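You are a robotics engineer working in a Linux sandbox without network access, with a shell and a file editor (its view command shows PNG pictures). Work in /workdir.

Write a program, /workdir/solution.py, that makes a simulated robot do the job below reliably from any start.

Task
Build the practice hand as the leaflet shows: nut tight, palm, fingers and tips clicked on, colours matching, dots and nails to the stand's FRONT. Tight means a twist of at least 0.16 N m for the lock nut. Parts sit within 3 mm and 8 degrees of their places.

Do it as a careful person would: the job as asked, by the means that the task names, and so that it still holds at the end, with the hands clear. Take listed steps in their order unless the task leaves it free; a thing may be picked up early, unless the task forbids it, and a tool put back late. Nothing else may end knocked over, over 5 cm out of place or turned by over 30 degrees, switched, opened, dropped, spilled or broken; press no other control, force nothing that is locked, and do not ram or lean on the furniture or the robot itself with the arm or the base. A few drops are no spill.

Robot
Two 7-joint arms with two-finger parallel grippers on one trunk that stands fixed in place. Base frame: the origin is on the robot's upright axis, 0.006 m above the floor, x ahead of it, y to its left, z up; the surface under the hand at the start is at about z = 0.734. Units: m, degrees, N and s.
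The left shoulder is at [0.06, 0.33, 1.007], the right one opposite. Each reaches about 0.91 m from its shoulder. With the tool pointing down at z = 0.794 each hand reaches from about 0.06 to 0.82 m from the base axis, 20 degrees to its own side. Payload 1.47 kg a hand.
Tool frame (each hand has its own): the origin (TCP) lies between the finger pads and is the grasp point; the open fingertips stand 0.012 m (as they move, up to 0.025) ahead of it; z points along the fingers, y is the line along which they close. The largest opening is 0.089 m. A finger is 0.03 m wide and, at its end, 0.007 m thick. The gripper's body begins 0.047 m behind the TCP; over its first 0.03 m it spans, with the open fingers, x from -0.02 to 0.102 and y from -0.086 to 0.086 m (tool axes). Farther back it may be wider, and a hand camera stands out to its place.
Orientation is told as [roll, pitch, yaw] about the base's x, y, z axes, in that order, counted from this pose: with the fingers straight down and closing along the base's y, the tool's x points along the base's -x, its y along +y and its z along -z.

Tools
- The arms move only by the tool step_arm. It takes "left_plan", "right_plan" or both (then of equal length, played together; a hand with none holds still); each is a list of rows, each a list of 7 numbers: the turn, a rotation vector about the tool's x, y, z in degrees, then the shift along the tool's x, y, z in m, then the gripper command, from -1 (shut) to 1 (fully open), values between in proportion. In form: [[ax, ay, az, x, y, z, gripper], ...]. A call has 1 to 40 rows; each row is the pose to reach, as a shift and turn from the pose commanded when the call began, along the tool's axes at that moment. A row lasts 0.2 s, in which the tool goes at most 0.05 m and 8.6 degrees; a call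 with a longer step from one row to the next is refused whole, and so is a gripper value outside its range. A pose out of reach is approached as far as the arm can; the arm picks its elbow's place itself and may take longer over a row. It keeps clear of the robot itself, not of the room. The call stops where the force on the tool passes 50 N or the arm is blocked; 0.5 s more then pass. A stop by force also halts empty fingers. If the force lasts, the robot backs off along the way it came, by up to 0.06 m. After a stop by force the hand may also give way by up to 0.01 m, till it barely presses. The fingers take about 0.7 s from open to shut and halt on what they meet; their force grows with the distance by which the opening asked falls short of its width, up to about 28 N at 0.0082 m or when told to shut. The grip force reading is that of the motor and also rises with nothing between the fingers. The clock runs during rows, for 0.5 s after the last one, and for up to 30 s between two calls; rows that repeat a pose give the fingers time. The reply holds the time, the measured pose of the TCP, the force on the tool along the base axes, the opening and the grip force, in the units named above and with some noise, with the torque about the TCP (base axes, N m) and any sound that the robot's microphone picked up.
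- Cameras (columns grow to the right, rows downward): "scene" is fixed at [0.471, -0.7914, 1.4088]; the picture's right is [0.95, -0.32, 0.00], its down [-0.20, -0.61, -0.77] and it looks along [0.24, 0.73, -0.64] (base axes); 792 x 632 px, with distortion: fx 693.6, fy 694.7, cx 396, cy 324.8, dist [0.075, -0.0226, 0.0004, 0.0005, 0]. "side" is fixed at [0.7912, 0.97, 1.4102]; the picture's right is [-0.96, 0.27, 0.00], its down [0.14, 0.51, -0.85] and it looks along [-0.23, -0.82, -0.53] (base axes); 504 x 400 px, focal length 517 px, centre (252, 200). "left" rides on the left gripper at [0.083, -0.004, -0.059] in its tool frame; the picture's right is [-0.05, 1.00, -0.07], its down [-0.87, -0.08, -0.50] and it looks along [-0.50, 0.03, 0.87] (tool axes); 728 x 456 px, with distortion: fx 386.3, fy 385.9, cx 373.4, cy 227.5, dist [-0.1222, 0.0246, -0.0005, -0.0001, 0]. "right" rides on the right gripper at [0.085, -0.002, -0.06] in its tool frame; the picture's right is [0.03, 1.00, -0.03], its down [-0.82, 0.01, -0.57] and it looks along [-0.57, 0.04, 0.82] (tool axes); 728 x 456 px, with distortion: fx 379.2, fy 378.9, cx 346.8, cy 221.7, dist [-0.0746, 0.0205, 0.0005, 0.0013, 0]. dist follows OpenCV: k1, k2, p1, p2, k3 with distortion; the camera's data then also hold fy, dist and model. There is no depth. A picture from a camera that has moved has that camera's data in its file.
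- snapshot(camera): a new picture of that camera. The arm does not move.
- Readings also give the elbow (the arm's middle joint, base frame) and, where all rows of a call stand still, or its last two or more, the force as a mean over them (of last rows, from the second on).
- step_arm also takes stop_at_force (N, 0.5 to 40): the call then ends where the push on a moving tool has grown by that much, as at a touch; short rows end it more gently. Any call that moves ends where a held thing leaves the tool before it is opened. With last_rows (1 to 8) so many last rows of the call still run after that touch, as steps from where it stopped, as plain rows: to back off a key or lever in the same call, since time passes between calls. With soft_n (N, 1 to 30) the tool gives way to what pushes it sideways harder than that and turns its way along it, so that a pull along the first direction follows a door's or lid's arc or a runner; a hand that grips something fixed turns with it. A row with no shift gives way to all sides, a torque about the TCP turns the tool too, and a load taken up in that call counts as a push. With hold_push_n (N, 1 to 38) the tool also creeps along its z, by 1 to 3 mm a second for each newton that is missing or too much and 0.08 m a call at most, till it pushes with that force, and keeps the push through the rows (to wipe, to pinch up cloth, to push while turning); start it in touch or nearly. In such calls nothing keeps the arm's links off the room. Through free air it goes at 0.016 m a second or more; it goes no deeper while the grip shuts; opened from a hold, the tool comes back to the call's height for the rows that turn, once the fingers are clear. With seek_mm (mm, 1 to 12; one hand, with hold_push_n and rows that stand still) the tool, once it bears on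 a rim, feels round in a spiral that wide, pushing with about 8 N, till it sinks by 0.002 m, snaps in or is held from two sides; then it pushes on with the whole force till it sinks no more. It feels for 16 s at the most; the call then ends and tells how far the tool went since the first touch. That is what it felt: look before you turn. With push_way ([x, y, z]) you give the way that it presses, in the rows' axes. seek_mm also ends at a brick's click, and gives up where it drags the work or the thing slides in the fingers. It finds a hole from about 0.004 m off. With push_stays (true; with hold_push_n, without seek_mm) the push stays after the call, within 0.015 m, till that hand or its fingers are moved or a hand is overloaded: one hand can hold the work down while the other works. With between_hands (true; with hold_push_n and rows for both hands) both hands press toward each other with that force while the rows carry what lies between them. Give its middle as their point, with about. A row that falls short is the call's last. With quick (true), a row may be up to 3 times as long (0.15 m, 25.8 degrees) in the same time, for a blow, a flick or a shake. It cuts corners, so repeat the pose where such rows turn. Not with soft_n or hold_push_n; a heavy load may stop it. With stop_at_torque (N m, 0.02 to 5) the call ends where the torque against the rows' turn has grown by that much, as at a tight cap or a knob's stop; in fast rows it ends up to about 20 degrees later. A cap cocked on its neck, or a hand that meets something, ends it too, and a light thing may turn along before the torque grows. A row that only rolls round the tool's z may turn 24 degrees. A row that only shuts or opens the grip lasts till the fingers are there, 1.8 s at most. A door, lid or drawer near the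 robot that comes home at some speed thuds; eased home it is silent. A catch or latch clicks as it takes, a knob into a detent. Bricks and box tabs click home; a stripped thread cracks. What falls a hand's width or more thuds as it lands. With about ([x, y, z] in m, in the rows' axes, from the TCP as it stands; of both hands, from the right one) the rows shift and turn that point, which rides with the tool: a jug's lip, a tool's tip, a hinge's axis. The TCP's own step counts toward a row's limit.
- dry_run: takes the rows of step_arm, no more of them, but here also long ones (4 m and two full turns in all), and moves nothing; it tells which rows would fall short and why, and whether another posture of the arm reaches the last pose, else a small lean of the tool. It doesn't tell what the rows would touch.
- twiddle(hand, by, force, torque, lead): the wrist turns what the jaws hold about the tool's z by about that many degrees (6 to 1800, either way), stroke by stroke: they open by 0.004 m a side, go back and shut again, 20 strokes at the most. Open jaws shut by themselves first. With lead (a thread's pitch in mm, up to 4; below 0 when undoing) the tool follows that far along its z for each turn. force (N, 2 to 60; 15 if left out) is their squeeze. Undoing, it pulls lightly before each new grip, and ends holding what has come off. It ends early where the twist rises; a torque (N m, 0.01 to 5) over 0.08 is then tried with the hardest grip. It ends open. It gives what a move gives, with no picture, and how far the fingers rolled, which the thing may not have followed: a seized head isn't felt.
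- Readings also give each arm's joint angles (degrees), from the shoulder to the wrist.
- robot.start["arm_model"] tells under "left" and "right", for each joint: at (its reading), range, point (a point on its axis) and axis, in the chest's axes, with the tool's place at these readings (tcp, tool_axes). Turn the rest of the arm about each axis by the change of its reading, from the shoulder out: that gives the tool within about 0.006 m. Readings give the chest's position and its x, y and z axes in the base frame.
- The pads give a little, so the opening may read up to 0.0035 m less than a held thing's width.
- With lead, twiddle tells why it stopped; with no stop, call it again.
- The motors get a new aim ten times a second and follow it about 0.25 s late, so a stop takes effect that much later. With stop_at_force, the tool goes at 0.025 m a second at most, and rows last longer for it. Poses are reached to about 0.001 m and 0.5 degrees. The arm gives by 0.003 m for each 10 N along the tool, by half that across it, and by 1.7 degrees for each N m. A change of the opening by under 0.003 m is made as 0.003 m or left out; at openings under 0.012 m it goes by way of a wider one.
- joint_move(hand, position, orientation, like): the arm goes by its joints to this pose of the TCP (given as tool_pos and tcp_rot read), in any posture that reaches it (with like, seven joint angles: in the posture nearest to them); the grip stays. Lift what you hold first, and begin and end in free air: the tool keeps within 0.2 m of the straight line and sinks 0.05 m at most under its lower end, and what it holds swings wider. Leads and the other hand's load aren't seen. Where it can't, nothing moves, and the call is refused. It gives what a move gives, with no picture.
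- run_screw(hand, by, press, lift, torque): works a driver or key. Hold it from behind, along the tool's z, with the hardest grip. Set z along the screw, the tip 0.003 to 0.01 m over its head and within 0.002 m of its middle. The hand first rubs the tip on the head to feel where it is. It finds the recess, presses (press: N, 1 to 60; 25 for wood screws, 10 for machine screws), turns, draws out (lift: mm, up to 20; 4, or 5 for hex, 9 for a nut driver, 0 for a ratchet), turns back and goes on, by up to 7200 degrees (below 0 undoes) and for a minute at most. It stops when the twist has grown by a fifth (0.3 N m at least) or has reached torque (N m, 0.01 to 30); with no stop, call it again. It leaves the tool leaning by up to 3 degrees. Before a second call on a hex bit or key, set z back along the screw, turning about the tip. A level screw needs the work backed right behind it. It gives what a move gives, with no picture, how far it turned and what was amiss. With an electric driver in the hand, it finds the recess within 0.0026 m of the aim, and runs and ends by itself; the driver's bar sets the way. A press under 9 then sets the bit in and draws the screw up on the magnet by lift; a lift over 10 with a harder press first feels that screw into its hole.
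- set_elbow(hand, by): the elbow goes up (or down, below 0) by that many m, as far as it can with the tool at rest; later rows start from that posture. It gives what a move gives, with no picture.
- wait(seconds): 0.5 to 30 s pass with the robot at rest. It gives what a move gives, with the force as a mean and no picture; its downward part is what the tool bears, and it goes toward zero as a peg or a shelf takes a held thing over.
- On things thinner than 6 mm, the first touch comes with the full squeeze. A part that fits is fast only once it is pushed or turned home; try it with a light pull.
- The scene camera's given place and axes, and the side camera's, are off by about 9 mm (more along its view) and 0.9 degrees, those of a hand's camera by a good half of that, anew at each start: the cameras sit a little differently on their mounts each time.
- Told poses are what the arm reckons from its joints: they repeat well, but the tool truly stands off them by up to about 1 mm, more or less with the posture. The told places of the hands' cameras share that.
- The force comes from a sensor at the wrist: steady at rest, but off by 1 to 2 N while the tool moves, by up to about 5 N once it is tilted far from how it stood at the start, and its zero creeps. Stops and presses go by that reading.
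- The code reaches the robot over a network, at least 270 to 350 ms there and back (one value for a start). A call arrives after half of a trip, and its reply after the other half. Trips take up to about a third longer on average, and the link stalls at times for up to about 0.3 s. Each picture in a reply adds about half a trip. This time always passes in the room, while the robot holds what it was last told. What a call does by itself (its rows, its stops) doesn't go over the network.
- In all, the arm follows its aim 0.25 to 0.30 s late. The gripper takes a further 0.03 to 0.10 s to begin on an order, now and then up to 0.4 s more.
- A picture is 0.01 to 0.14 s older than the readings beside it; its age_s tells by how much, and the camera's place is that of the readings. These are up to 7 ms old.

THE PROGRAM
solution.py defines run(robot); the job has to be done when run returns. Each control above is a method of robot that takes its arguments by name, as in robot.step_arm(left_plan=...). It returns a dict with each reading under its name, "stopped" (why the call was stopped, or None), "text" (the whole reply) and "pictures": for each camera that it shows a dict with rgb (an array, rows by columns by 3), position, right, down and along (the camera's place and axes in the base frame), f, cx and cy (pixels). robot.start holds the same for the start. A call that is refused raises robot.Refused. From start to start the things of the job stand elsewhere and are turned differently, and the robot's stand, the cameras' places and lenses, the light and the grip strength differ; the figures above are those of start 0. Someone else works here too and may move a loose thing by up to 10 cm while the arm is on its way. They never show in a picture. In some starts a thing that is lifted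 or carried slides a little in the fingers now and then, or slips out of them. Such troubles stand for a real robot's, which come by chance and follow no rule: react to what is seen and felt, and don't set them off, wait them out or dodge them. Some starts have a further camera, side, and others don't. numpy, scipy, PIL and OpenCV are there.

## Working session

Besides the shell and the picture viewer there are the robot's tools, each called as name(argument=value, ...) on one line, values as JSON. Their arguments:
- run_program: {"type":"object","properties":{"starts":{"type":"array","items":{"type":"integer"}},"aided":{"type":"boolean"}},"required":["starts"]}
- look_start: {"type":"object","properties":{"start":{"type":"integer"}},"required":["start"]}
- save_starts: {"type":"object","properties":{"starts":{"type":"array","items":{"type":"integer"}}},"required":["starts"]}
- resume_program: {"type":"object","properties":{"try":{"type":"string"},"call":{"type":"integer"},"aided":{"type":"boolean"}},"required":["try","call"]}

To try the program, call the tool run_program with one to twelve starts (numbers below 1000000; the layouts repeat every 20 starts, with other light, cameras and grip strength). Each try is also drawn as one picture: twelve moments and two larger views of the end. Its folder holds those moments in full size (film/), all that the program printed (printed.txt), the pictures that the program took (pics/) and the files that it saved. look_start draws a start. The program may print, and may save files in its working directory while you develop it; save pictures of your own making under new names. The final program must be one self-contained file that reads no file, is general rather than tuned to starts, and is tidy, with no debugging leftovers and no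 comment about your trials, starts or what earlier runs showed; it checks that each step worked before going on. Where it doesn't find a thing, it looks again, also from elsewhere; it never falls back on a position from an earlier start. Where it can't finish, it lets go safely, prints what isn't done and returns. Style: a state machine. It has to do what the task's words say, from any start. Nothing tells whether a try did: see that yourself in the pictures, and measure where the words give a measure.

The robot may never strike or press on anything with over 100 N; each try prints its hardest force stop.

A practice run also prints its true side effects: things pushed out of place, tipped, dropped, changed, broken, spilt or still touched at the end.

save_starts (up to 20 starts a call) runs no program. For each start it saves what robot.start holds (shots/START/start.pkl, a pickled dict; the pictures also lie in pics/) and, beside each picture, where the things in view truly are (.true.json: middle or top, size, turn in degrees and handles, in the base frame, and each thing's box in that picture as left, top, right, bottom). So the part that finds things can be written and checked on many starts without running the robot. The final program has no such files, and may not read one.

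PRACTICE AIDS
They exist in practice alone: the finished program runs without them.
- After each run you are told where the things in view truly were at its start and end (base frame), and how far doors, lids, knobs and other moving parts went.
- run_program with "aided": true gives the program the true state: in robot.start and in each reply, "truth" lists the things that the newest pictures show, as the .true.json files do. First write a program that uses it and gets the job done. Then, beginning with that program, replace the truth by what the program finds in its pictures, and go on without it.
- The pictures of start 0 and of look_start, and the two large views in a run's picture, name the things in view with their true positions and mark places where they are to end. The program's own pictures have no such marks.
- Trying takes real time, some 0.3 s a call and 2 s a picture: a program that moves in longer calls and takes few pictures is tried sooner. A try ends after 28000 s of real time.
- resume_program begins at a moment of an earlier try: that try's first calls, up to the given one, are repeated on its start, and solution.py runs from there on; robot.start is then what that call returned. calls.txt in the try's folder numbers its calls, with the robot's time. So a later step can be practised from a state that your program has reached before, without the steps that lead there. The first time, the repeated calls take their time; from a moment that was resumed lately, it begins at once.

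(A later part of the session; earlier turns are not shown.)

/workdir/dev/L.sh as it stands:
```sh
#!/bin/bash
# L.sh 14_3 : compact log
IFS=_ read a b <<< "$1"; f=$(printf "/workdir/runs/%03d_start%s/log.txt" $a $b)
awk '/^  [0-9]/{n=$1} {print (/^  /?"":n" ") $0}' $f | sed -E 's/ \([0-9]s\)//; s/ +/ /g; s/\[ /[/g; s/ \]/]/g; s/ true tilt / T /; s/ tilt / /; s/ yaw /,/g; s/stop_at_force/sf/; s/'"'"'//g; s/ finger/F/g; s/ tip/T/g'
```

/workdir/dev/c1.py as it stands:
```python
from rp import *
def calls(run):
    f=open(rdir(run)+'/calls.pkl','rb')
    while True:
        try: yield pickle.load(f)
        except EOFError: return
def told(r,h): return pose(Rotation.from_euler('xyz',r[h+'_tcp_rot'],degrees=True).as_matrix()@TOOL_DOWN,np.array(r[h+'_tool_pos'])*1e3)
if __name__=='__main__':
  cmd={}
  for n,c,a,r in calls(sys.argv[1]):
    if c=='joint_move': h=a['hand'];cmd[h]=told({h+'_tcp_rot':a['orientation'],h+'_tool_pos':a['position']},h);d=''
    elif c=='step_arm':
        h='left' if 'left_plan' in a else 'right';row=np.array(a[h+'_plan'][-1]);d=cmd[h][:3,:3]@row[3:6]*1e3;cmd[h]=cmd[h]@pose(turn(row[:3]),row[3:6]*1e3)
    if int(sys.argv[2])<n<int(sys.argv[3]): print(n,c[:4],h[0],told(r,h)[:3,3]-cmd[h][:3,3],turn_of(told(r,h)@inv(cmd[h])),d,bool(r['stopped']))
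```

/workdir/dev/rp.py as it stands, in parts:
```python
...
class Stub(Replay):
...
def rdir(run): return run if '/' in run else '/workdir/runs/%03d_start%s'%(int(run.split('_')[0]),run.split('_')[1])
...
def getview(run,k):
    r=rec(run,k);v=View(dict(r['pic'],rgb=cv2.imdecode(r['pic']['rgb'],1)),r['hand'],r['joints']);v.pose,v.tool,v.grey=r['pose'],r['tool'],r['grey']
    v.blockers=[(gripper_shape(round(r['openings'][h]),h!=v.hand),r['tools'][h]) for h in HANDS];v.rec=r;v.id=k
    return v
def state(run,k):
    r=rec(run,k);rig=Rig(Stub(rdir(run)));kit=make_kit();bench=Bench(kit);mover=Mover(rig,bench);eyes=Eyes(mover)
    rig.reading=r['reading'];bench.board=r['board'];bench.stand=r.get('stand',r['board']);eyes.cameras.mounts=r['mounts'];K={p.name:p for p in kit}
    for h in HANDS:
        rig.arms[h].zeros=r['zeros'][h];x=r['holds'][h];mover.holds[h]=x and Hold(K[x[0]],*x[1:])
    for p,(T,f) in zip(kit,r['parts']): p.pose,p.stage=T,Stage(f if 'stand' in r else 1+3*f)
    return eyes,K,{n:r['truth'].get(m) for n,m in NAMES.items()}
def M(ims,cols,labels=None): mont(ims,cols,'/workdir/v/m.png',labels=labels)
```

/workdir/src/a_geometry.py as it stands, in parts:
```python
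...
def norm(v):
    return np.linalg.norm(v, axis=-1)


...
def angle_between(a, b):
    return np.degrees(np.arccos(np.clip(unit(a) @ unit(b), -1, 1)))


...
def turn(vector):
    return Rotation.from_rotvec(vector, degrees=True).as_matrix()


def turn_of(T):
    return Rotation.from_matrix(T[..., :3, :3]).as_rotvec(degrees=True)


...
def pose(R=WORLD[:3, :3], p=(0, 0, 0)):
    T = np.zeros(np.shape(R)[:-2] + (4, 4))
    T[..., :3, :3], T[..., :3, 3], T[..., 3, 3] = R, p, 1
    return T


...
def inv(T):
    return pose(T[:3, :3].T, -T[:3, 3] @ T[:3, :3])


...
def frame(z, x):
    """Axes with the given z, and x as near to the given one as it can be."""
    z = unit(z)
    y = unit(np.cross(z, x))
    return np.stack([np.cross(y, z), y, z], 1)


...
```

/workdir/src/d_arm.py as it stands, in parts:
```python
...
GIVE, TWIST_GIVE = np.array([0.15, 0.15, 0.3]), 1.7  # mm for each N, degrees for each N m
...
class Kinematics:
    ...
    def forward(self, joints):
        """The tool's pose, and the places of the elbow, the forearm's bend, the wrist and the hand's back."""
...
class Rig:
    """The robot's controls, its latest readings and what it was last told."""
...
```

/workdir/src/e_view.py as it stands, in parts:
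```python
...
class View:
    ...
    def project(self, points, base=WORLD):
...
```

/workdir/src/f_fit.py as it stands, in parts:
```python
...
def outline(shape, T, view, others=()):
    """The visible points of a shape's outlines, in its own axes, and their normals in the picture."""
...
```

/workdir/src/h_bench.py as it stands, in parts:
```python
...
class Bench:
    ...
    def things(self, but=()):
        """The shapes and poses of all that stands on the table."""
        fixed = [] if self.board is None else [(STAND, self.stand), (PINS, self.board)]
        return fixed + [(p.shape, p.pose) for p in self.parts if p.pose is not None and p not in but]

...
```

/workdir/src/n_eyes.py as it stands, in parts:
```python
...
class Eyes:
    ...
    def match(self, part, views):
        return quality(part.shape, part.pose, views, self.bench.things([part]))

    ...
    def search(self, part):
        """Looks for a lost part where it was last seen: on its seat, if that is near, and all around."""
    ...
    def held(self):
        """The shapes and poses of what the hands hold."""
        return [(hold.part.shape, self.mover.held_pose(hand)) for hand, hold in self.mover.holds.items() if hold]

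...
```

```bash
cd /workdir/dev; cat > c2.py <<'E'
from c1 import *
cmd={};F0=None
for n,c,a,r in calls(sys.argv[1]):
    if c=='joint_move': h=a['hand'];cmd[h]=told({h+'_tcp_rot':a['orientation'],h+'_tool_pos':a['position']},h)
    elif c=='step_arm':
        h='left' if 'left_plan' in a else 'right';row=np.array(a[h+'_plan'][-1]);cmd[h]=cmd[h]@pose(turn(row[:3]),row[3:6]*1e3)
        if r['stopped']: cmd[h]=told(r,h)
    if int(sys.argv[2])<=n<int(sys.argv[3]):
        T=told(r,h);F=np.array(r[h+'_ft_force']);Q=np.array(r[h+'_torque'])
        if F0 is None: F0,Q0=F,Q
        D=inv(T)@cmd[h];print(n,'d',D[:3,3],'rot',turn_of(D),'F',-(F-F0)@T[:3,:3],'Q',-(Q-Q0)@T[:3,:3],'tilt %.1f'%angle_between(T[:3,2],-Z))
        if len(sys.argv)>4 and n==int(sys.argv[4]): print(r['text'])
E
python c2.py 14_5 339 354 346; python c2.py 14_5 734 748
```

```text
339 d [ 0.35  0.4  -0.14] rot [0.01 0.09 0.07] F [0. 0. 0.] Q [0. 0. 0.] tilt 60.0
340 d [0. 0. 0.] rot [0. 0. 0.] F [-1.84  0.4   1.02] Q [ 0.02 -0.05 -0.02] tilt 60.1
341 d [-0.63 -0.06  0.74] rot [ 0.03 -0.1   0.03] F [-3.34 -0.25  2.41] Q [-0.01 -0.04  0.01] tilt 60.1
342 d [-1.36  0.18  1.45] rot [-0.   -0.29 -0.04] F [-4.43 -0.45  2.94] Q [ 0.03 -0.05  0.03] tilt 60.1
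343 d [-3.01  0.53  2.74] rot [-0.04 -0.17 -0.07] F [-6.64 -1.79  5.11] Q [ 0.11 -0.14  0.1 ] tilt 59.7
344 d [-5.07  0.88  4.19] rot [-0.15 -0.48 -0.17] F [-8.54 -3.85  8.19] Q [ 0.07 -0.1  -0.01] tilt 59.6
345 d [-7.63  1.53  5.77] rot [-0.34 -0.34 -0.48] F [-11.23  -3.84  10.24] Q [ 0.01 -0.2  -0.06] tilt 58.8
346 d [-10.49   2.19   7.67] rot [-0.53 -0.36 -0.78] F [-15.21  -2.64  13.04] Q [ 0.   -0.23 -0.07] tilt 58.1
time_s: 714.6
left_tool_pos: [0.6896, 0.1411, 0.909]
left_tcp_rot: [-0.1, 58.1, 94.7]
left_ft_force: [-3.7, 2.9, 17.8]
left_mean force: [-3.83, 2.9, 17.71]
left_torque: [-0.34, -0.16, 0.06]
left_gripper_width: 0.0311
left_grip_force: 28.2
left_joint angles: [-17.9, 40.8, 25.6, 88.2, 50.6, 58.6, -113.6]
left_elbow: [0.283, 0.3781, 1.1981]
right_tool_pos: [0.5772, 0.1276, 0.9348]
right_tcp_rot: [-14.0, -52.1, 18.2]
right_ft_force: [0.3, 0.7, 0.3]
right_mean force: [0.47, 0.71, 0.41]
right_torque: [-0.05, 0.06, -0.11]
right_gripper_width: 0.0535
right_grip_force: 0.0
right_joint angles: [57.0, 28.6, -10.0, 98.6, -70.6, 35.0, -86.9]
right_elbow: [0.1689, -0.1792, 1.2392]
left joints allow a turn about the tool's z of: [120.0, -290.0]
chest position: [-0.0006, -0.0, 1.007]
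chest axes: [[1.0, 0.0, 0.0005], [0.0, 1.0, 0.0], [-0.0005, 0.0, 1.0]]
347 d [-13.39   2.73   9.93] rot [-0.81 -0.59 -0.92] F [-18.52  -3.95  17.86] Q [ 0.06 -0.25  0.01] tilt 57.6
348 d [-15.96   3.62  11.43] rot [-1.07 -0.79 -1.05] F [-20.78  -3.02  18.29] Q [ 0.04 -0.22 -0.04] tilt 56.9
349 d [-12.17   3.68   5.86] rot [-0.65 -0.63 -1.4 ] F [-15.39   0.8    8.99] Q [-0.2  -0.25 -0.36] tilt 56.9
350 d [-9.43  2.94  2.68] rot [-1.   -0.62 -1.09] F [-11.91   3.09   4.44] Q [-0.23 -0.16 -0.36] tilt 57.4
351 d [-7.    2.33  0.9 ] rot [-0.76 -0.31 -0.84] F [-8.77  5.14  0.99] Q [-0.34 -0.16 -0.23] tilt 57.7
352 d [-5.65  1.45  0.84] rot [-0.36 -0.13 -0.42] F [-8.17  2.8   1.49] Q [-0.12 -0.14 -0.17] tilt 58.1
353 d [-5.56  1.45  0.79] rot [-0.36 -0.13 -0.42] F [-0.88  0.32  0.87] Q [ 0.06 -0.07 -0.  ] tilt 58.1
734 d [-0.24 -0.23  0.02] rot [-0.02  0.06  0.29] F [0. 0. 0.] Q [0. 0. 0.] tilt 25.3
735 d [0. 0. 0.] rot [0. 0. 0.] F [-0.74 -0.07  0.65] Q [-0.    0.07 -0.  ] tilt 25.2
736 d [-0.31  0.1   1.61] rot [ 0.04 -0.04 -0.09] F [-1.55 -0.66  2.8 ] Q [0.02 0.11 0.01] tilt 25.3
737 d [-0.79  0.09  3.45] rot [-0.19  0.12 -0.11] F [-1.28 -0.33  4.04] Q [-0.01  0.11 -0.  ] tilt 25.2
738 d [-1.76  0.3   6.4 ] rot [-0.1   0.27 -0.12] F [-1.06 -4.08 10.19] Q [0.13 0.2  0.06] tilt 25.1
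739 d [-3.1   0.89  9.16] rot [-0.36 -0.26 -0.16] F [-2.41 -2.87 12.91] Q [0.06 0.2  0.03] tilt 25.5
740 d [-5.3   1.23 12.29] rot [-0.66 -0.46 -0.34] F [-3.74 -3.47 15.17] Q [0.12 0.18 0.04] tilt 25.6
741 d [-8.71  1.8  15.43] rot [-0.67 -0.4  -0.36] F [-6.75 -3.68 19.47] Q [0.12 0.16 0.05] tilt 25.5
742 d [-10.73   2.4   18.08] rot [-1.1  -0.49 -0.59] F [-8.85 -3.61 21.82] Q [0.09 0.14 0.05] tilt 25.7
743 d [-13.3    2.69  20.64] rot [-1.06 -0.8  -0.73] F [-11.45  -3.76  24.34] Q [0.09 0.15 0.04] tilt 26.2
744 d [-7.31  3.6  14.92] rot [-1.05 -0.78 -0.6 ] F [-6.37  0.05 17.68] Q [ 0.01 -0.01 -0.05] tilt 25.6
745 d [-4.84  3.64  9.84] rot [-0.89 -0.52 -0.32] F [-4.64  1.87 11.33] Q [-0.03  0.   -0.05] tilt 25.0
746 d [-3.83  3.21  5.64] rot [-0.67 -0.78 -0.36] F [-5.42  4.82  4.94] Q [-0.12 -0.08 -0.11] tilt 25.1
747 d [-3.14  2.36  4.37] rot [-0.63 -0.56 -0.2 ] F [-4.1   2.55  3.97] Q [-0.06 -0.04 -0.06] tilt 25.0
```

```bash
cd /workdir/dev; python c2.py 14_5 352 356;python c2.py 14_5 747 750; python c2.py 14_3 515 527; python - <<'E'
from c1 import *
import re,collections
C=collections.Counter()
for s in (3,4,5,14):
  try:
    for n,c,a,r in calls(f'14_{s}'):
        for l in r['text'].split('\n'):
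            if not re.match(r'(left_|right_|chest|time_s)',l): C[re.sub(r'-?[0-9.]+','N',l)]+=1
  except Exception as e: print(e)
for k,v in C.most_common(): print(v,k[:330])
E
```

```text
352 d [-5.65  1.45  0.84] rot [-0.36 -0.13 -0.42] F [0. 0. 0.] Q [0. 0. 0.] tilt 58.1
353 d [-5.56  1.45  0.79] rot [-0.36 -0.13 -0.42] F [ 7.29 -2.48 -0.62] Q [0.17 0.07 0.17] tilt 58.1
354 d [-0.45  0.36  0.14] rot [-0.1  0.  -0. ] F [ 7.31 -2.47 -0.4 ] Q [0.17 0.09 0.16] tilt 58.1
355 d [-0.5  -0.75  0.23] rot [ 0.09 -0.08 -0.18] F [-6.38  0.36 -2.23] Q [-0.24 -0.3  -0.22] tilt 43.7
747 d [-3.14  2.36  4.37] rot [-0.63 -0.56 -0.2 ] F [0. 0. 0.] Q [0. 0. 0.] tilt 25.0
748 d [-3.05  2.38  4.41] rot [-0.59 -0.66 -0.3 ] F [ 4.34 -2.62 -3.96] Q [0.05 0.01 0.07] tilt 25.1
749 d [-0.01  0.07 -0.19] rot [-0.  -0.1 -0. ] F [ 3.75 -2.61 -4.13] Q [0.05 0.1  0.06] tilt 25.1
515 d [-0.21  0.42  0.22] rot [ 0.18 -0.19 -0.14] F [0. 0. 0.] Q [0. 0. 0.] tilt 25.6
516 d [0. 0. 0.] rot [0. 0. 0.] F [0.22 0.23 0.44] Q [ 0.06 -0.04 -0.  ] tilt 25.5
517 d [-0.53 -0.05  1.63] rot [-0.08 -0.09  0.01] F [-0.7  -0.28  2.66] Q [ 0.07 -0.02 -0.  ] tilt 25.6
518 d [-1.08 -0.02  3.54] rot [-0.05 -0.09 -0.09] F [-1.08 -1.24  5.02] Q [0.1  0.02 0.02] tilt 25.6
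519 d [-2.    0.25  6.23] rot [-0.1  -0.01 -0.12] F [-0.49 -3.79  9.38] Q [0.15 0.12 0.04] tilt 25.5
520 d [-3.44  0.8   9.32] rot [-0.34 -0.17 -0.14] F [-1.66 -2.89 11.93] Q [0.13 0.09 0.02] tilt 25.5
521 d [-5.41  1.71 12.8 ] rot [-0.53 -0.52 -0.31] F [-3.61 -4.31 15.66] Q [0.15 0.09 0.05] tilt 25.7
522 d [-8.27  2.07 16.61] rot [-0.78 -0.43 -0.33] F [-5.55 -3.76 18.61] Q [0.15 0.11 0.02] tilt 25.5
523 d [-11.12   2.42  19.65] rot [-1.15 -0.74 -0.45] F [-8.25 -2.98 21.77] Q [0.11 0.04 0.09] tilt 25.8
524 d [-7.11  2.74 14.71] rot [-0.94 -0.83 -0.29] F [-5.69 -1.7  16.66] Q [ 0.08 -0.   -0.02] tilt 25.5
525 d [-6.53  2.9  15.1 ] rot [-0.94 -0.83 -0.29] F [-0.14 -0.02 -0.18] Q [-0.    0.03 -0.02] tilt 25.5
526 d [0.6  0.38 0.42] rot [-0.1  0.   0. ] F [ 0.17  0.11 -0.14] Q [ 0.01 -0.03 -0.01] tilt 25.5
1455 left joints allow a turn about the tool's z of: [N, N]
1070 right joints allow a turn about the tool's z of: [N, N]
193 stopped in row N (right hand): the force on the tool changed by as much as was asked; the commanded pose now lies on the row's line, as far along as the tool got
61 stopped in row N (left hand): the force on the tool changed by as much as was asked; the commanded pose now lies on the row's line, as far along as the tool got
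41 stopped in row N (left hand): the torque grew by the amount asked; the commanded pose is now the measured one
19 heard: snap
1 right hand out of reach, approached as far as the arm can: row N (row N: the arm is stretched; short by N m and N degrees)
```

```bash
cd /workdir; for s in 3 4 5 14; do echo == $s; dev/L.sh 14_$s | grep -B1 -A2 heard | grep -v '^--' | cut -c1-110 | awk 'NR%4!=3' ; done; dev/L.sh 14_4 | grep -B18 -m1 'middleF did not click' | cut -c1-120
```

```text
== 3
 384 t764 step_ r [695.6 51.7 898.9] F [-1.7 -4.2 15.8] Tz0.06 w31.2 
 385 t766 step_ r [695.5 51.9 898.3] F [-5.5 -6.9 20.4] Tz0.18 w31.2 {heard: snap}
386 release palm clicks 1 off [-2.2 -3. -0.8]
 522 t989 step_ l [699.1 -2.9 915.5] F [-4.7 3. 18.6] Tz-0.03 w19.6 
 523 t991 step_ l [698.9 -4.7 914.] F [-3.9 2.1 22.6] Tz0.05 w19.6 {heard: snap}
524 release thumbF clicks 1 off [0.3 -0.9 -0.1]
 574 t1076 step_ l [691.3 28.7 969.1] F [-6. 2. 13.5] Tz-0.08 w18.0 
 575 t1078 step_ l [691.8 28.2 968.4] F [-7.9 2.9 17.9] Tz-0.04 w18.0 {heard: snap}
576 release indexF clicks 1 off [0.1 -0.5 -0.2]
 673 t1246 step_ l [689.7 64.5 973.7] F [-5.9 3.4 15.1] Tz-0.06 w16.7 
 674 t1248 step_ l [689.3 64.7 972.5] F [-5.8 4.5 17.9] Tz-0.11 w16.7 {heard: snap}
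675 release middleF clicks 1 off [0.1 0.6 -0.3]
 724 t1332 step_ l [692. 88.6 967.6] F [-3.5 3.1 11.4] Tz-0.02 w16.5 
 725 t1334 step_ l [692.2 88.6 966.7] F [-3.9 4.6 13.8] Tz0.05 w16.5 {heard: snap}
726 release ringF clicks 1 off [-0.3 -0. -0.5]
 777 t1418 step_ l [688.5 109.9 960.] F [-6.2 3.8 15.] Tz-0.13 w14.7 
 778 t1419 step_ l [687.9 110.3 958.9] F [-6.3 3.9 18.9] Tz-0.12 w14.7 {heard: snap}
779 release littleF clicks 1 off [-0.4 0.4 -0.2]
== 4
 450 t888 step_ l [703.2 73.3 914.5] F [-5.3 5.2 23.1] Tz0.00 w31.2 
 451 t890 step_ l [703.2 73.4 913.5] F [-3. 3.8 25.2] Tz-0.01 w31.2 {heard: snap}
452 release palm clicks 1 off [-0.3 1.8 -0.3]
 608 t1162 step_ r [698.9 -10.7 926.7] F [-4.5 -3.6 17.2] Tz0.07 w19.5 
 609 t1164 step_ r [698.9 -10.6 925.5] F [-4.5 -4.4 20.2] Tz0.08 w19.5 {heard: snap}
610 release thumbF clicks 1 off [0.6 -0.3 -0.1]
 666 t1264 step_ l [696.5 25.4 980.1] F [-5.9 0.3 20.7] Tz0.06 w17.7 
 667 t1266 step_ l [696.7 25.3 979.3] F [-7.6 1.2 24.9] Tz0.11 w17.7 {heard: snap}
668 release indexF clicks 1 off [0.5 -0.2 0.]
 802 t1499 step_ l [701.3 67.9 980.9] F [-2.3 2.9 16.8] Tz-0.05 w17.1 
 803 t1501 step_ l [701.3 68.5 980.1] F [-2.5 4. 20.2] Tz-0.03 w17.1 {heard: snap}
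804 release middleF clicks 1 off [-0.1 1.6 -0.6]
 860 t1596 step_ l [701.4 90. 981.9] F [-4.2 1.8 16.] Tz-0.13 w16.5 
 861 t1598 step_ l [701.2 90. 981.] F [-4.5 2.7 19.3] Tz-0.08 w16.5 {heard: snap}
862 release ringF clicks 1 off [-0.2 0.2 -0.3]
 918 t1696 step_ l [701.7 110.9 974.2] F [-5. 3.4 25.4] Tz-0.01 w14.7 
 919 t1698 step_ l [701.2 111.3 973.1] F [-5.5 4.4 28.8] Tz-0.06 w14.7 {heard: snap}
920 release littleF clicks 1 off [0.2 0.1 0.4]
== 5
 620 t1202 step_ l [691.2 139.4 909.8] F [-4.4 3.9 24.2] Tz0.02 w31.1 
 621 t1204 step_ l [691. 139.3 908.7] F [-4.7 4.7 28.8] Tz0.16 w31.1 {heard: snap}
622 release palm clicks 1 off [0.4 1.9 -1.1]
== 14
 744 t1401 step_ l [693.1 168.5 900.3] F [-4.1 4.6 24.1] Tz-0.11 w31.3 
 745 t1403 step_ l [692.9 168.6 899.2] F [-2.6 3.4 26.4] Tz-0.13 w31.3 {heard: snap}
746 release palm clicks 1 off [-0.6 2.2 -0.5]
 839 t1568 step_ l [691.5 92.8 918.2] F [-3.8 3.2 12.5] Tz-0.02 w19.6 
 840 t1570 step_ l [691.4 92.1 917.1] F [-2.9 3.1 15.1] Tz0.00 w19.6 {heard: snap}
841 release thumbF clicks 1 off [0.2 -0.1 -0.2]
 891 t1661 step_ l [687.8 123.5 971.7] F [-6.6 2.3 16.] Tz0.00 w17.9 
 892 t1663 step_ l [688. 123.4 970.7] F [-6.6 2.4 19.5] Tz-0.01 w17.9 {heard: snap}
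893 release indexF clicks 1 off [0.2 -0.3 -0.1]
 982 t1822 step_ l [689.7 160.5 976.2] F [-3.7 1.8 12.] Tz-0.11 w17.3 
 983 t1824 step_ l [689.9 160.8 975.1] F [-5.3 4.6 15.6] Tz-0.08 w17.3 {heard: snap}
984 release middleF clicks 1 off [-0.3 0.6 0.5]
 1036 t1920 step_ l [698.1 178.2 974.4] F [-4. 1. 18.2] Tz-0.05 w16.3 
 1037 t1922 step_ l [698. 178. 973.3] F [-3.6 0. 23.] Tz-0.04 w16.3 {heard: snap}
1038 release ringF clicks 1 off [0.4 -0.6 -0.3]
 1093 t2020 step_ l [690.5 206. 961.9] F [-2.5 3.5 16.4] Tz-0.11 w15.2 
 1094 t2022 step_ l [690.5 206.2 960.9] F [-6.3 5.1 21.2] Tz-0.11 w15.2 {heard: snap}
1095 release littleF clicks 1 off [-0.3 0.7 0.2]
 757 t1416 step_ l [701. 61.8 1013.8] F [0.2 -0.4 -0.2] Tz0.00 w17.1 {sf: 5.0} 
 758 t1423 step_ l [700.5 62.1 999.2] F [0.4 0. 0.7] Tz0.01 w16.8 {sf: 4} {stopped: row 28: touch}
 759 t1425 step_ l [700.7 61.9 999.2] F [-2.2 1.5 1.9] Tz-0.04 w16.8 
759 slide_on middleF k0 True off [-0. -0.4 1.3]
 760 t1427 step_ l [700.6 61.6 999.3] F [-0.8 0.6 4.1] Tz-0.01 w16.8 
 761 t1428 step_ l [700.8 61.3 999.3] F [-2. 1.8 6.3] Tz-0.02 w16.8 
 762 t1430 step_ l [700.9 60.9 999.3] F [-2.4 1.9 9.] Tz-0.04 w16.8 
 763 t1432 step_ l [700.8 60.2 999.] F [-2. 1.9 13.1] Tz-0.04 w16.8 
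 764 t1434 step_ l [700.9 59.2 998.9] F [-3.2 2.3 17.1] Tz-0.01 w16.8 
 765 t1436 step_ l [701.1 59. 998.9] F [-6.2 4.4 22.8] Tz0.04 w16.8 
 766 t1438 step_ l [701.2 58.7 998.8] F [-3. 2.8 26.5] Tz0.15 w16.8 
 767 t1440 step_ l [700.8 59. 998.7] F [1.9 -1.2 18.4] Tz0.05 w16.8 
 768 t1442 step_ l [700.5 59.5 998.8] F [2.5 -2.3 13.4] Tz-0.01 w16.8 
 769 t1444 step_ l [700.7 59.9 998.9] F [3.8 -2.6 9.1] Tz0.02 w16.8 
 770 t1446 step_ l [700.5 60.1 998.9] F [2.1 -2.2 8.3] Tz0.01 w16.8 
770 release middleF clicks 0 off [-1.1 -0.1 0.7]
 771 t1447 step_ l [700.5 60.1 999.1] F [0.4 -0.2 -0.2] Tz-0.02 w23.7 
 772 t1450 step_ l [696.3 89.7 1026.1] F [0.2 -0.5 -0.2] Tz0.00 w23.7 {sf: 10} 
772 !! fasten [middleF] n772: the middleF did not click home
```

```bash
cd /workdir/dev; cat > c3.py <<'E'
from c1 import *
rows=[]
for s in (3,4,5,14):
  cmd={};prev=None;rig=Rig(Stub(rdir(f'14_{s}')))
  try:
   for n,c,a,r in calls(f'14_{s}'):
    if c=='wait': continue
    if c=='joint_move': h=a['hand'];cmd[h]=told({h+'_tcp_rot':a['orientation'],h+'_tool_pos':a['position']},h);prev=None;continue
    h='left' if 'left_plan' in a else 'right';P=a[h+'_plan'];row=np.array(P[-1]);cmd[h]=cmd.get(h,told(r,h))@pose(turn(row[:3]),row[3:6]*1e3)
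    if r['stopped']: cmd[h]=told(r,h)
    T=told(r,h);W=-np.r_[r[h+'_ft_force'],r[h+'_torque']];d=np.r_[(cmd[h]-T)[:3,3],turn_of(cmd[h]@inv(T))]
    if prev is not None and len(P)==5 and P[-1]==P[-2] and len(a)==1 and W[2]<-2 and prev[1][2]<-2 and not r.get('heard'):
        rows.append((s,n,h,T,np.array(r[h+'_joint angles']),d-prev[0],W-prev[1],rig.arms[h]))
    prev=d,W
  except Exception as e: print(e)
print(len(rows))
A=[];B=[];G=[];J_=[]
for s,n,h,T,q,d,W,arm in rows:
    R=frame(Z,T[:3,3]-arm.shoulder);A.append(W[:3]@R);B.append(np.r_[d[:3]@R,d[3:]@R]);G.append(((W[:3]@T[:3,:3])*GIVE)@T[:3,:3].T@R)
    T0=arm.forward(q)[0];J=np.array([np.r_[(Tk-T0)[:3,3],turn_of(Tk@inv(T0))]/.01 for Tk in arm.forward(q+.01*np.eye(7))[0]])
    tau=J[:,:3]@W[:3]*57.3/1e3+J[:,3:]@W[3:];f=W[:3]@T[:3,:3]
    J_.append(np.c_[(J*tau[:,None]).T,np.r_[T[:3,:3]@(f*[1,1,0]),0,0,0],np.r_[T[:3,2]*f[2],0,0,0],np.r_[0,0,0,W[3:]]])
A,B,G,J_=map(np.array,(A,B,G,J_))
for name,m in (('load',A[:,2]<0),('unload',A[:,2]>0)):
    K=np.linalg.lstsq(B[m,:3],A[m],rcond=None)[0];print(name,m.sum(),'K\n',K.T,'res',(B[m,:3]@K-A[m]).std(0),'\nC',np.linalg.inv(K.T))
    C=np.linalg.lstsq(A[m],B[m],rcond=None)[0];print('C\n',C.T,'res',(A[m]@C-B[m]).std(0))
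D=np.array([r[5] for r in rows]);w=np.r_[1,1,1,2,2,2]
x=np.linalg.lstsq((J_*w[:,None]).reshape(-1,10),(D*w).ravel(),rcond=None)[0];print(x.round(3).tolist(),(J_@x-D).std(0),D.std(0))
E
python c3.py; cd ..; dev/L.sh 14_5 | awk '$1>=760 && $1<=800' | grep -v 'joint\|snap' | cut -c1-130
```

```text
389
load 254 K
 [[ 2.74 -0.52 -0.6 ]
 [-0.05  1.04  0.  ]
 [-0.6   0.71  1.21]] res [1.37 0.48 0.78] 
C [[ 0.41  0.07  0.2 ]
 [ 0.02  0.96  0.01]
 [ 0.19 -0.53  0.92]]
C
 [[ 0.15  0.01  0.15]
 [ 0.01  0.32  0.02]
 [ 0.21 -0.26  0.89]
 [-0.   -0.04 -0.  ]
 [-0.06  0.05 -0.08]
 [-0.01  0.02 -0.  ]] res [0.29 0.27 0.59 0.18 0.16 0.13]
unload 135 K
 [[ 2.56  0.04 -0.67]
 [-0.09  1.06  0.  ]
 [-0.4   0.39  1.23]] res [1.34 0.5  0.8 ] 
C [[ 0.42 -0.1   0.23]
 [ 0.04  0.94  0.02]
 [ 0.13 -0.33  0.88]]
C
 [[ 0.3  -0.05  0.14]
 [ 0.05  0.79  0.04]
 [ 0.1  -0.26  0.84]
 [-0.01 -0.07 -0.01]
 [-0.09  0.09 -0.08]
 [-0.01 -0.01 -0.01]] res [0.42 0.42 0.62 0.18 0.23 0.18]
[-0.003, 0.053, 0.076, 0.064, 0.125, 0.084, 0.382, 0.097, 0.356, 0.887] [0.35 0.38 0.52 0.18 0.18 0.15] [0.53 0.84 3.44 0.23 0.26 0.16]
761 track s0.76 [691. 129.1] -86.1 true [691. 129.] -84.0
761 on_seat thumbF q0.71 [0.1 -0.1 1.6] [-0.4 -0.1 0.9] SEAT [695.1 68.2 907.1] 0.0,-86.1 | err [0.1 0.2 -0.9] T 0,-84.0
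 765 t1444 step_ r [459.5 -395.9 1097.1] F [0.6 0.8 -0.1] Tz-0.09 w31.6 
770 confirm thumbF q0.64 [695.2 68.6 908.6] 0.4,-86.0 | err [0.2 0.6 0.6] T 0,-84.0
 771 t1454 step_ r [693.3 49.7 908.8] F [0.9 0.8 -0.4] Tz0.10 w31.6 {sf: 5.0} 
 772 t1455 step_ r [693.3 53.7 909.1] F [0.9 1. -0.5] Tz0.11 w31.6 {sf: 5.0} 
 773 t1456 step_ r [693.4 53.4 909.1] F [1.1 0.6 -0.4] Tz0.12 w20.4 
 774 t1458 step_ r [693.5 53.4 909.1] F [1.3 0.4 2.2] Tz0.13 w20.4 
 775 t1460 step_ r [693.7 53.4 909.] F [0.5 -0.2 4.3] Tz0.14 w20.4 
 776 t1462 step_ r [694. 53.6 909.2] F [-0.3 -0.9 7.6] Tz0.17 w20.4 
 777 t1464 step_ r [694. 53.7 909.3] F [0.5 -0.4 10.5] Tz0.12 w20.4 
 778 t1466 step_ r [693.9 53.8 909.3] F [-0.1 0. 14.8] Tz0.18 w20.4 
 779 t1468 step_ r [694.1 53.8 909.3] F [-2.2 -1.5 19.3] Tz0.19 w20.4 
 780 t1470 step_ r [694.1 53.9 909.2] F [-1.3 -1. 21.8] Tz0.21 w20.4 
 781 t1472 step_ r [693.6 53.6 909.3] F [1.7 1.2 17.3] Tz0.12 w20.4 
 782 t1474 step_ r [693.5 53.3 909.3] F [1.9 1.7 14.1] Tz0.12 w20.4 
 783 t1476 step_ r [693.5 53.2 909.2] F [3.4 3.1 10.8] Tz0.10 w20.4 
 784 t1478 step_ r [693.6 53.3 909.3] F [1.7 1.9 9.3] Tz0.13 w20.4 
784 release thumbF clicks 0 off [-0.7 -0. 1.3]
 785 t1480 step_ r [693.5 53.2 909.2] F [1.1 1. -0.2] Tz0.13 w27.2 
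 786 t1482 step_ r [690.2 15.2 910.1] F [1.1 0.9 -0.6] Tz0.13 w27.2 {sf: 10} 
786 !! fasten [thumbF] n786: the thumbF did not click home
786 withdraw left
786 withdraw right
797 track s0.77 [691. 129.2] -86.2 true [691. 129.] -84.0
797 on_seat thumbF q0.69 [0.1 -0.1 1.2] [-0.1 0. -0.5] SEAT [695. 68.3 907.1] 0.0,-86.2 | err [-0. 0.3 -0.9] T 0,-87.0
 800 t1507 step_ r [459.3 -395.9 1097.1] F [0.8 0.7 0.] Tz-0.08 w31.1 
```

```bash
cd /workdir/dev; cat > s1.py <<'E'
from rp import *
def crop(v,things,c,half,px=420,draw=True):
    m=v.project(c);s=px/(2*half*v.focal[0]/norm(c-v.pose[:3,3]))
    im=cv2.warpAffine(v.rgb,np.array([[s,0,px/2-s*m[0]],[0,s,px/2-s*m[1]]]),(px,px),flags=cv2.INTER_CUBIC)
    for sh,T in things if draw else []:
        P,N=outline(sh,T,v,[t for t in things if t[0] is not sh])
        for q in (v.project(P,T)-m)*s+px/2: cv2.circle(im,(int(q[0]*16),int(q[1]*16)),14,(0,255,0),-1,cv2.LINE_AA,4)
    return im
if __name__=='__main__':
  ims=[]
  for a in sys.argv[1:]:
    run,k=a.split(':');k=int(k);eyes,K,TR=state(run,k);v=getview(run,k);held=eyes.held()
    ims.append(crop(v,held+eyes.bench.things(),held[0][1][:3,3]+5*Z,35,400))
  M(ims,min(4,len(ims)),sys.argv[1:])
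E
cd ..; dev/L.sh 14_4 | awk '$1>930' | grep -v 'joint\|step_\|track' | grep -v 'slide_on.* k[1-9]' | cut -c1-130 | head -32; dev/L.sh 14_14 | awk '$1>1200' | grep -v 'joint\|step_\|track' | grep -v 'slide_on.* k[1-9]' | cut -c1-130 | head -22
```

```text
 935 snap right
 941 snap right
941 inspect thumbT [574.1 -151.8 767.1] 87.2,-155.3 | err [0.1 0.2 0.1] T 87,-155.0
941 plan thumbT: right merit 0.29 th-30 ph-90 w19.3 cost 2.0 to [693.4 -77.4 757.6] seats=False 
941 pick thumbT
 950 snap right
950 confirm thumbT q0.61 [573.8 -151.7 767.3] 87.2,-155.3 | err [-0.2 0.3 0.3] T 87,-155.0
 955 snap right
955 sight_held q0.36 [574.1 -151.3 807.5] 87.8,-155.0 | err [0.1 0.7 0.5] T 87,-156.0 inhand [-2.1 0.3 35.7]
955 set_down right
 959 snap right
959 sight_held q0.52 [693.5 -77.5 814.4] 0.5,-173.6 | err [-0.5 -0.5 0.4] T 1,-173.0 inhand [-2.1 0.1 35.6]
961 release thumbT
 966 snap right
 972 snap right
972 inspect thumbT [693.7 -76.3 774.2] 0.3,-172.6 | err [-0.3 -0.3 0.2] T 0,-174.0
972 plan thumbT: right merit 0.79 th45 ph0 w18.6 cost -0.3 to [700.4 1.7 923.8] seats=True 
972 pick thumbT
 978 snap right
978 confirm thumbT q0.71 [693.6 -76.5 774.1] 0.4,-173.1 | err [-0.4 -0.5 0.1] T 0,-174.0
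 983 snap right
983 sight_held q0.48 [693.4 -77. 814.4] 2.1,-172.7 | err [-0.6 0. -0.6] T 4,-173.0 inhand [-16.6 0.4 27.1]
983 put_on right
 989 snap right
989 sight_held q0.43 [699.9 1.4 1036.4] 0.6,-92.2 | err [-0.1 0.4 -0.6] T 2,-93.0 inhand [-16.7 0.1 27.5]
 996 snap right
 997 snap left
997 sight_held q0.37 [699.9 1.1 959.9] 0.5,-92.4 | err [-0.1 0.1 -0.1] T 1,-93.0 inhand [-15. -0.3 24.7]
997 aim 2 [699.3 -4.7 952.1] move [0.1 0.1 -19.3] turn [-0.5 -0. -0.4]
 999 snap right
 1000 snap left
1000 sight_held q0.46 [700.2 0.9 953.1] 1.3,-76.1 | err [0.2 -0.1 0.1] T 1,-94.0 inhand [-14.7 0.1 24.5]
 1204 snap left
1204 confirm thumbT q0.83 [611.8 249.6 761.7] 0.5,-23.2 | err [0.8 0.6 0.7] T 0,-23.0
 1209 snap left
1209 sight_held q0.40 [611.8 249.1 801.3] 1.3,-22.6 | err [0.8 0.1 0.3] T 1,-23.0 inhand [-14.2 -0.4 30.2]
1209 put_on left
 1214 snap left
1214 sight_held q0.28 [691.9 96.8 1023.6] 0.1,-91.8 | err [0.9 0.8 -0.4] T 1,-91.0 inhand [-14.8 -0.3 30.2]
 1220 snap left
 1221 snap right
1221 sight_held q0.37 [692.8 95.7 944.1] 0.5,-90.5 | err [0.8 -0.3 1.1] T 1,-90.0 inhand [-13.8 -0.1 29.7]
1221 aim 2 [695.8 88.2 942.6] move [-0.5 0.4 -16.4] turn [0.2 -0.3 -0.1]
 1223 snap left
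 1224 snap right
1224 sight_held q0.34 [692.5 96.8 939.8] 0.4,-90.4 | err [0.5 -0.2 0.8] T 1,-90.0 inhand [-13.8 -0.1 29.7]
1224 aim 2 [695.7 88.2 942.5] move [-0.3 -0.5 -12.2] turn [0.4 0.1 -0.2]
1228 slide_on thumbT k0 False off [0.5 0.5 11.]
 1229 snap left
 1230 snap right
1230 sight_held q0.34 [692.8 96.6 938.7] 0.3,-90.4 | err [0.8 -0.4 0.7] T 0,-90.0 inhand [-13.8 -0. 29.6]
1230 aim 2 [695.9 88. 942.4] move [-0.4 -0.7 -11.2] turn [-0.1 -0.1 -0.1]
1234 slide_on thumbT k0 False off [-1.1 0. 11.3]
 1259 snap left
```

```bash
cd /workdir/dev; python s1.py 14_3:1373 14_3:1374 14_4:999 14_4:1000 14_14:1223 14_14:1224 14_14:1221 14_3:1306
```

```text
(no output)
```

View /workdir/v/m.png

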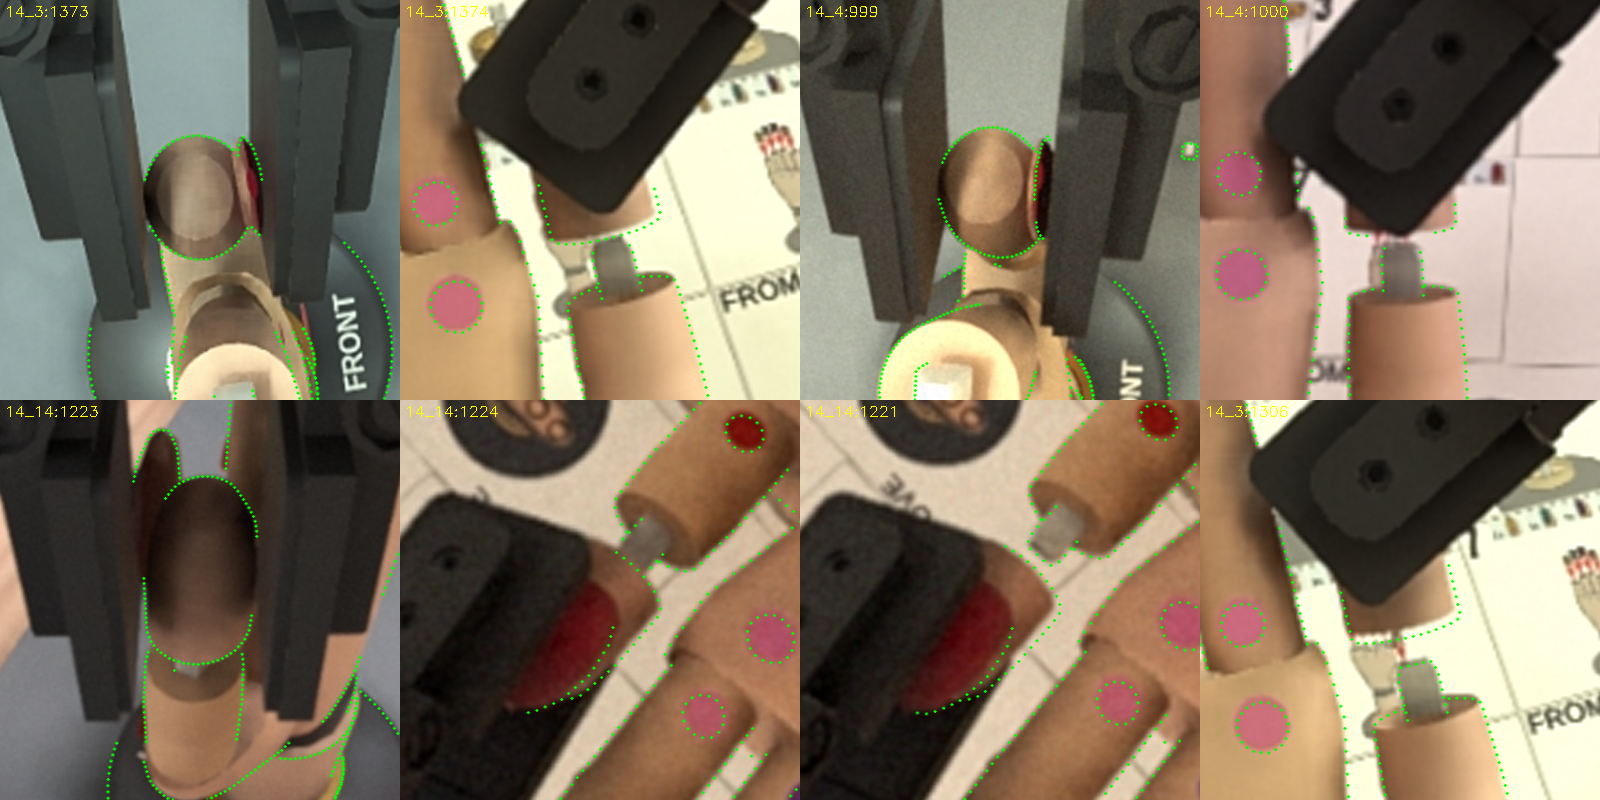

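```bash
cd /workdir; for s in 3 4 14; do echo == $s; dev/L.sh 14_$s | python -c "
import sys,re,numpy as np
on=False;out=[]
for l in sys.stdin:
    if 'pick thumbT' in l: on=True
    if not on: continue
    v=lambda: np.array(re.search(r'\[([^\]]*)\]',l).group(1).split(),float)
    if ' aim ' in l: aim=v();out.append('\n'+l.split()[0]+' turn'+l.split('turn')[1].strip())
    if 'sf: 4}' in l: out.append('%.1f,%.1f:%.1f'%tuple(v()-aim))
print(' '.join(out)[:1900])"; done
```

```text
== 3

1306 turn[3.7 -1.4 1.8] 
1309 turn[5.5 -1.3 -2.5] 0.3,-0.4:10.3 
1315 turn[-5.2 0.9 -25.1] 
1371 turn[-2. -0.7 -0.2] 
1374 turn[-0.6 -1. -0.8] 0.5,-0.2:7.5 
1380 turn[0.4 -1.7 -0.2] 0.6,0.3:7.3 0.4,0.3:7.6 -1.4,-0.1:6.7 0.1,1.6:8.8 0.4,-0.6:6.7 -0.9,-1.2:7.5 0.8,0.4:7.7 
1410 turn[0.1 -0.8 -1.2] -0.4,-0.3:7.1 0.5,0.9:9.1 -0.9,-0.6:7.8 0.7,1.3:9.1 0.0,-0.1:7.2 -1.0,-0.4:7.8 -0.6,1.6:9.1 1.0,-1.1:7.1 1.0,-0.1:9.3 -2.3,0.9:9.3 3.0,-2.1:9.1 -1.2,2.9:9.0 -1.6,-1.4:7.9 2.9,-0.9:9.4 1.5,-0.3:7.9 -2.2,2.5:9.0 -0.6,-2.2:7.6 
1530 turn[-0.8 -2.1 0.4] 
1533 turn[-1.7 -0.6 -1.2] 0.0,-0.1:7.7 
1539 turn[-0.5 -0.8 -1.3] 0.2,0.0:7.4 -0.3,0.3:7.1 -1.1,-0.5:7.3 0.4,0.2:7.7 -0.4,0.2:7.2 0.1,-1.5:9.4 -0.6,-0.5:7.5 0.8,1.1:8.1 
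1571 turn[0.6 0.2 1.7] 0.5,0.7:7.7 -0.1,0.4:7.8 -0.8,-0.6:7.1 0.6,1.8:9.1 -0.3,-0.7:7.5 -0.3,0.2:7.9 0.0,0.7:7.3 0.3,-1.2:7.3 0.1,0.6:8.5 -0.9,0.6:7.6 1.4,-1.4:7.2 -0.8,2.6:9.1 -2.7,-0.7:9.2 3.9,-1.0:9.1 -2.2,1.7:8.9 -0.9,-2.3:9.4
== 4

997 turn[-0.5 -0. -0.4] 
1000 turn[-0. 1.2 -16.7] -1.0,-0.7:9.8 
1006 turn[0.2 0.2 9.6] 0.8,0.4:7.1 0.8,0.3:9.0 -1.0,0.3:8.1 -0.1,0.7:7.2 0.1,-0.8:9.2 -1.2,0.1:8.4 -0.3,1.2:8.0 
1036 turn[-0. -0.7 14.8] 3.4,-1.3:9.5 4.4,-3.2:9.3 0.3,-1.7:9.3 1.5,-2.2:9.4 3.1,-3.8:9.4 0.7,-0.8:9.3 2.8,-0.7:9.7 2.4,-4.3:9.2 1.2,0.6:9.1 1.8,-0.2:10.3 2.8,-3.5:9.2 0.9,2.3:9.4 -0.8,-4.2:9.1 4.3,-1.2:9.2 -0.8,0.9:9.3 -0.9,-2.9:9.4 
1154 turn[-4.5 -1.4 6.1] 
1157 turn[1.2 0.2 -7.4] 0.4,1.4:7.8 
1163 turn[0.8 -0.6 -1.] 0.1,0.3:7.1 0.2,0.2:7.0 -0.4,-0.7:7.6 0.5,0.7:7.1 -1.1,-1.3:9.4 -0.1,0.5:7.7 0.5,2.3:9.3 
1193 turn[-0.7 -3. 0.3] -0.9,0.1:8.1 0.5,0.1:9.0 -1.0,-1.0:9.5 1.1,1.1:9.4 0.1,-0.3:8.3 0.4,-0.3:9.4 -0.4,1.6:9.4 0.1,-1.5:8.7 1.3,-0.1:9.4 -2.3,1.7:9.2 2.4,-2.0:9.5 -0.6,2.5:9.4 -1.2,-1.1:7.1 3.3,-1.3:9.4 -1.3,2.5:9.5 -1.1,-1.7:7.5 
1312 turn[-2.2 -6.3 -1.8] 
1315 turn[-1. -1.3 2.9] 0.3,0.0:7.2 
1321 turn[-0.5 0.2 0.6] -0.2,0.2:7.4 1.4,-0.5:7.8 -1.3,0.9:7.6 0.1,0.8:7.6 0.8,-1.2:7.1 0.2,-0.3:9.3 0.1,2.0:9.6 
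1351 turn[-0. 0.2 0.7] 0.0,-0.4:7.7 1.2,-0.4:7.8 -1.0,1.2:7.9 0.7,0.7:8.6 0.1,-1.0:7.3 -0.1,-0.2:9.9 -0.6,2.3:9.9 0.7,-2.1:7.6 0.6,1.9:9.8 -1.4,0.3:8.0 1.2,-2.5:8.3 0.1,2.2:9.9 -3.1,-1.1:9.7 3.9,-0.3:9.9 -2.8,3.1:9.9 -0.9,-2.4:9.7 
1470 turn[1.6 -1.2 -1.] 
1473 turn[-1.7 -1. 0.5] 0.3,0.0:7.6 
1479 turn[1. 0.3 -0.2] -0.4,-0.1:6.7 0.6,0.3:6.8 -0.5,0.1:7.1 0.6,0.8:7.6 -0.7,-0.4:7.6 -0.3,0.4:7.8 0.0,0.6:7.0 
1509 turn[0.2 0.6 -0.3] 0.3,-0.1:7.6 0.9,0.1:7.5 -0.4,-0.2:7.5
== 14

1221 turn[0.2 -0.3 -0.1] 
1224 turn[0.4 0.1 -0.2] 0.8,0.3:7.4 
1230 turn[-0.1 -0.1 -0.1] -0.6,-0.4:7.1 0.0,0.4:7.3 -1.0,-0.3:7.6 0.8,0.7:7.8 0.2,0.4:7.2 -0.9,-1.8:9.3 0.3,1.4:7.2 
1260 turn[0.1 -0.3 0.3] 0.0,-0.1:7.2 0.1,1.2:7.0 -0.6,-1.3:9.2 0.4,0.8:6.9 -0.9,0.8:8.7 0.8,-1.0:8.7 -0.7,0.7:6.9 -0.2,0.2:7.4 -0.2,-0.4:7.7 -0.5,0.0:6.9 1.3,-2.4:9.0 -0.2,2.2:8.9 -2.1,-1.5:9.1 2.3,-0.4:9.1 -1.5,1.5:7.5 -1.1,-2.1:9.1 
1378 turn[2.9 -1.3 -0.4] 
1381 turn[4.3 -1. 0.9] 0.1,-0.3:10.0 
1387 turn[3.7 0.3 18.2] 0.5,-0.9:11.7 1.0,-0.2:11.8 -1.6,0.1:11.8 -0.4,0.1:11.9 0.4,0.2:11.8 -0.6,0.7:11.9 0.3,0.5:11.6 
1417 turn[8.8 -0.1 1.9] 0.0,-0.9:13.4 -1.3,0.8:16.2 -1.9,-0.4:15.2 1.3,0.0:15.6 1.4,-0.2:15.4 2.0,-0.3:15.0 0.3,0.1:15.4 0.3,-0.4:15.0 0.8,-0.2:15.1 0.9,-0.8:15.0 0.4,0.1:15.1 0.3,-0.7:15.2 0.1,-1.1:14.8 -0.6,-1.1:15.0 -0.3,-0.9:15.2 0.0,-3.1:12.3 
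1569 turn[0.8 -0.9 1.5] 
1572 turn[0.7 -0.2 -1.7] -0.1,0.1:6.4 
1578 turn[0.2 -0.6 -0.9]
```

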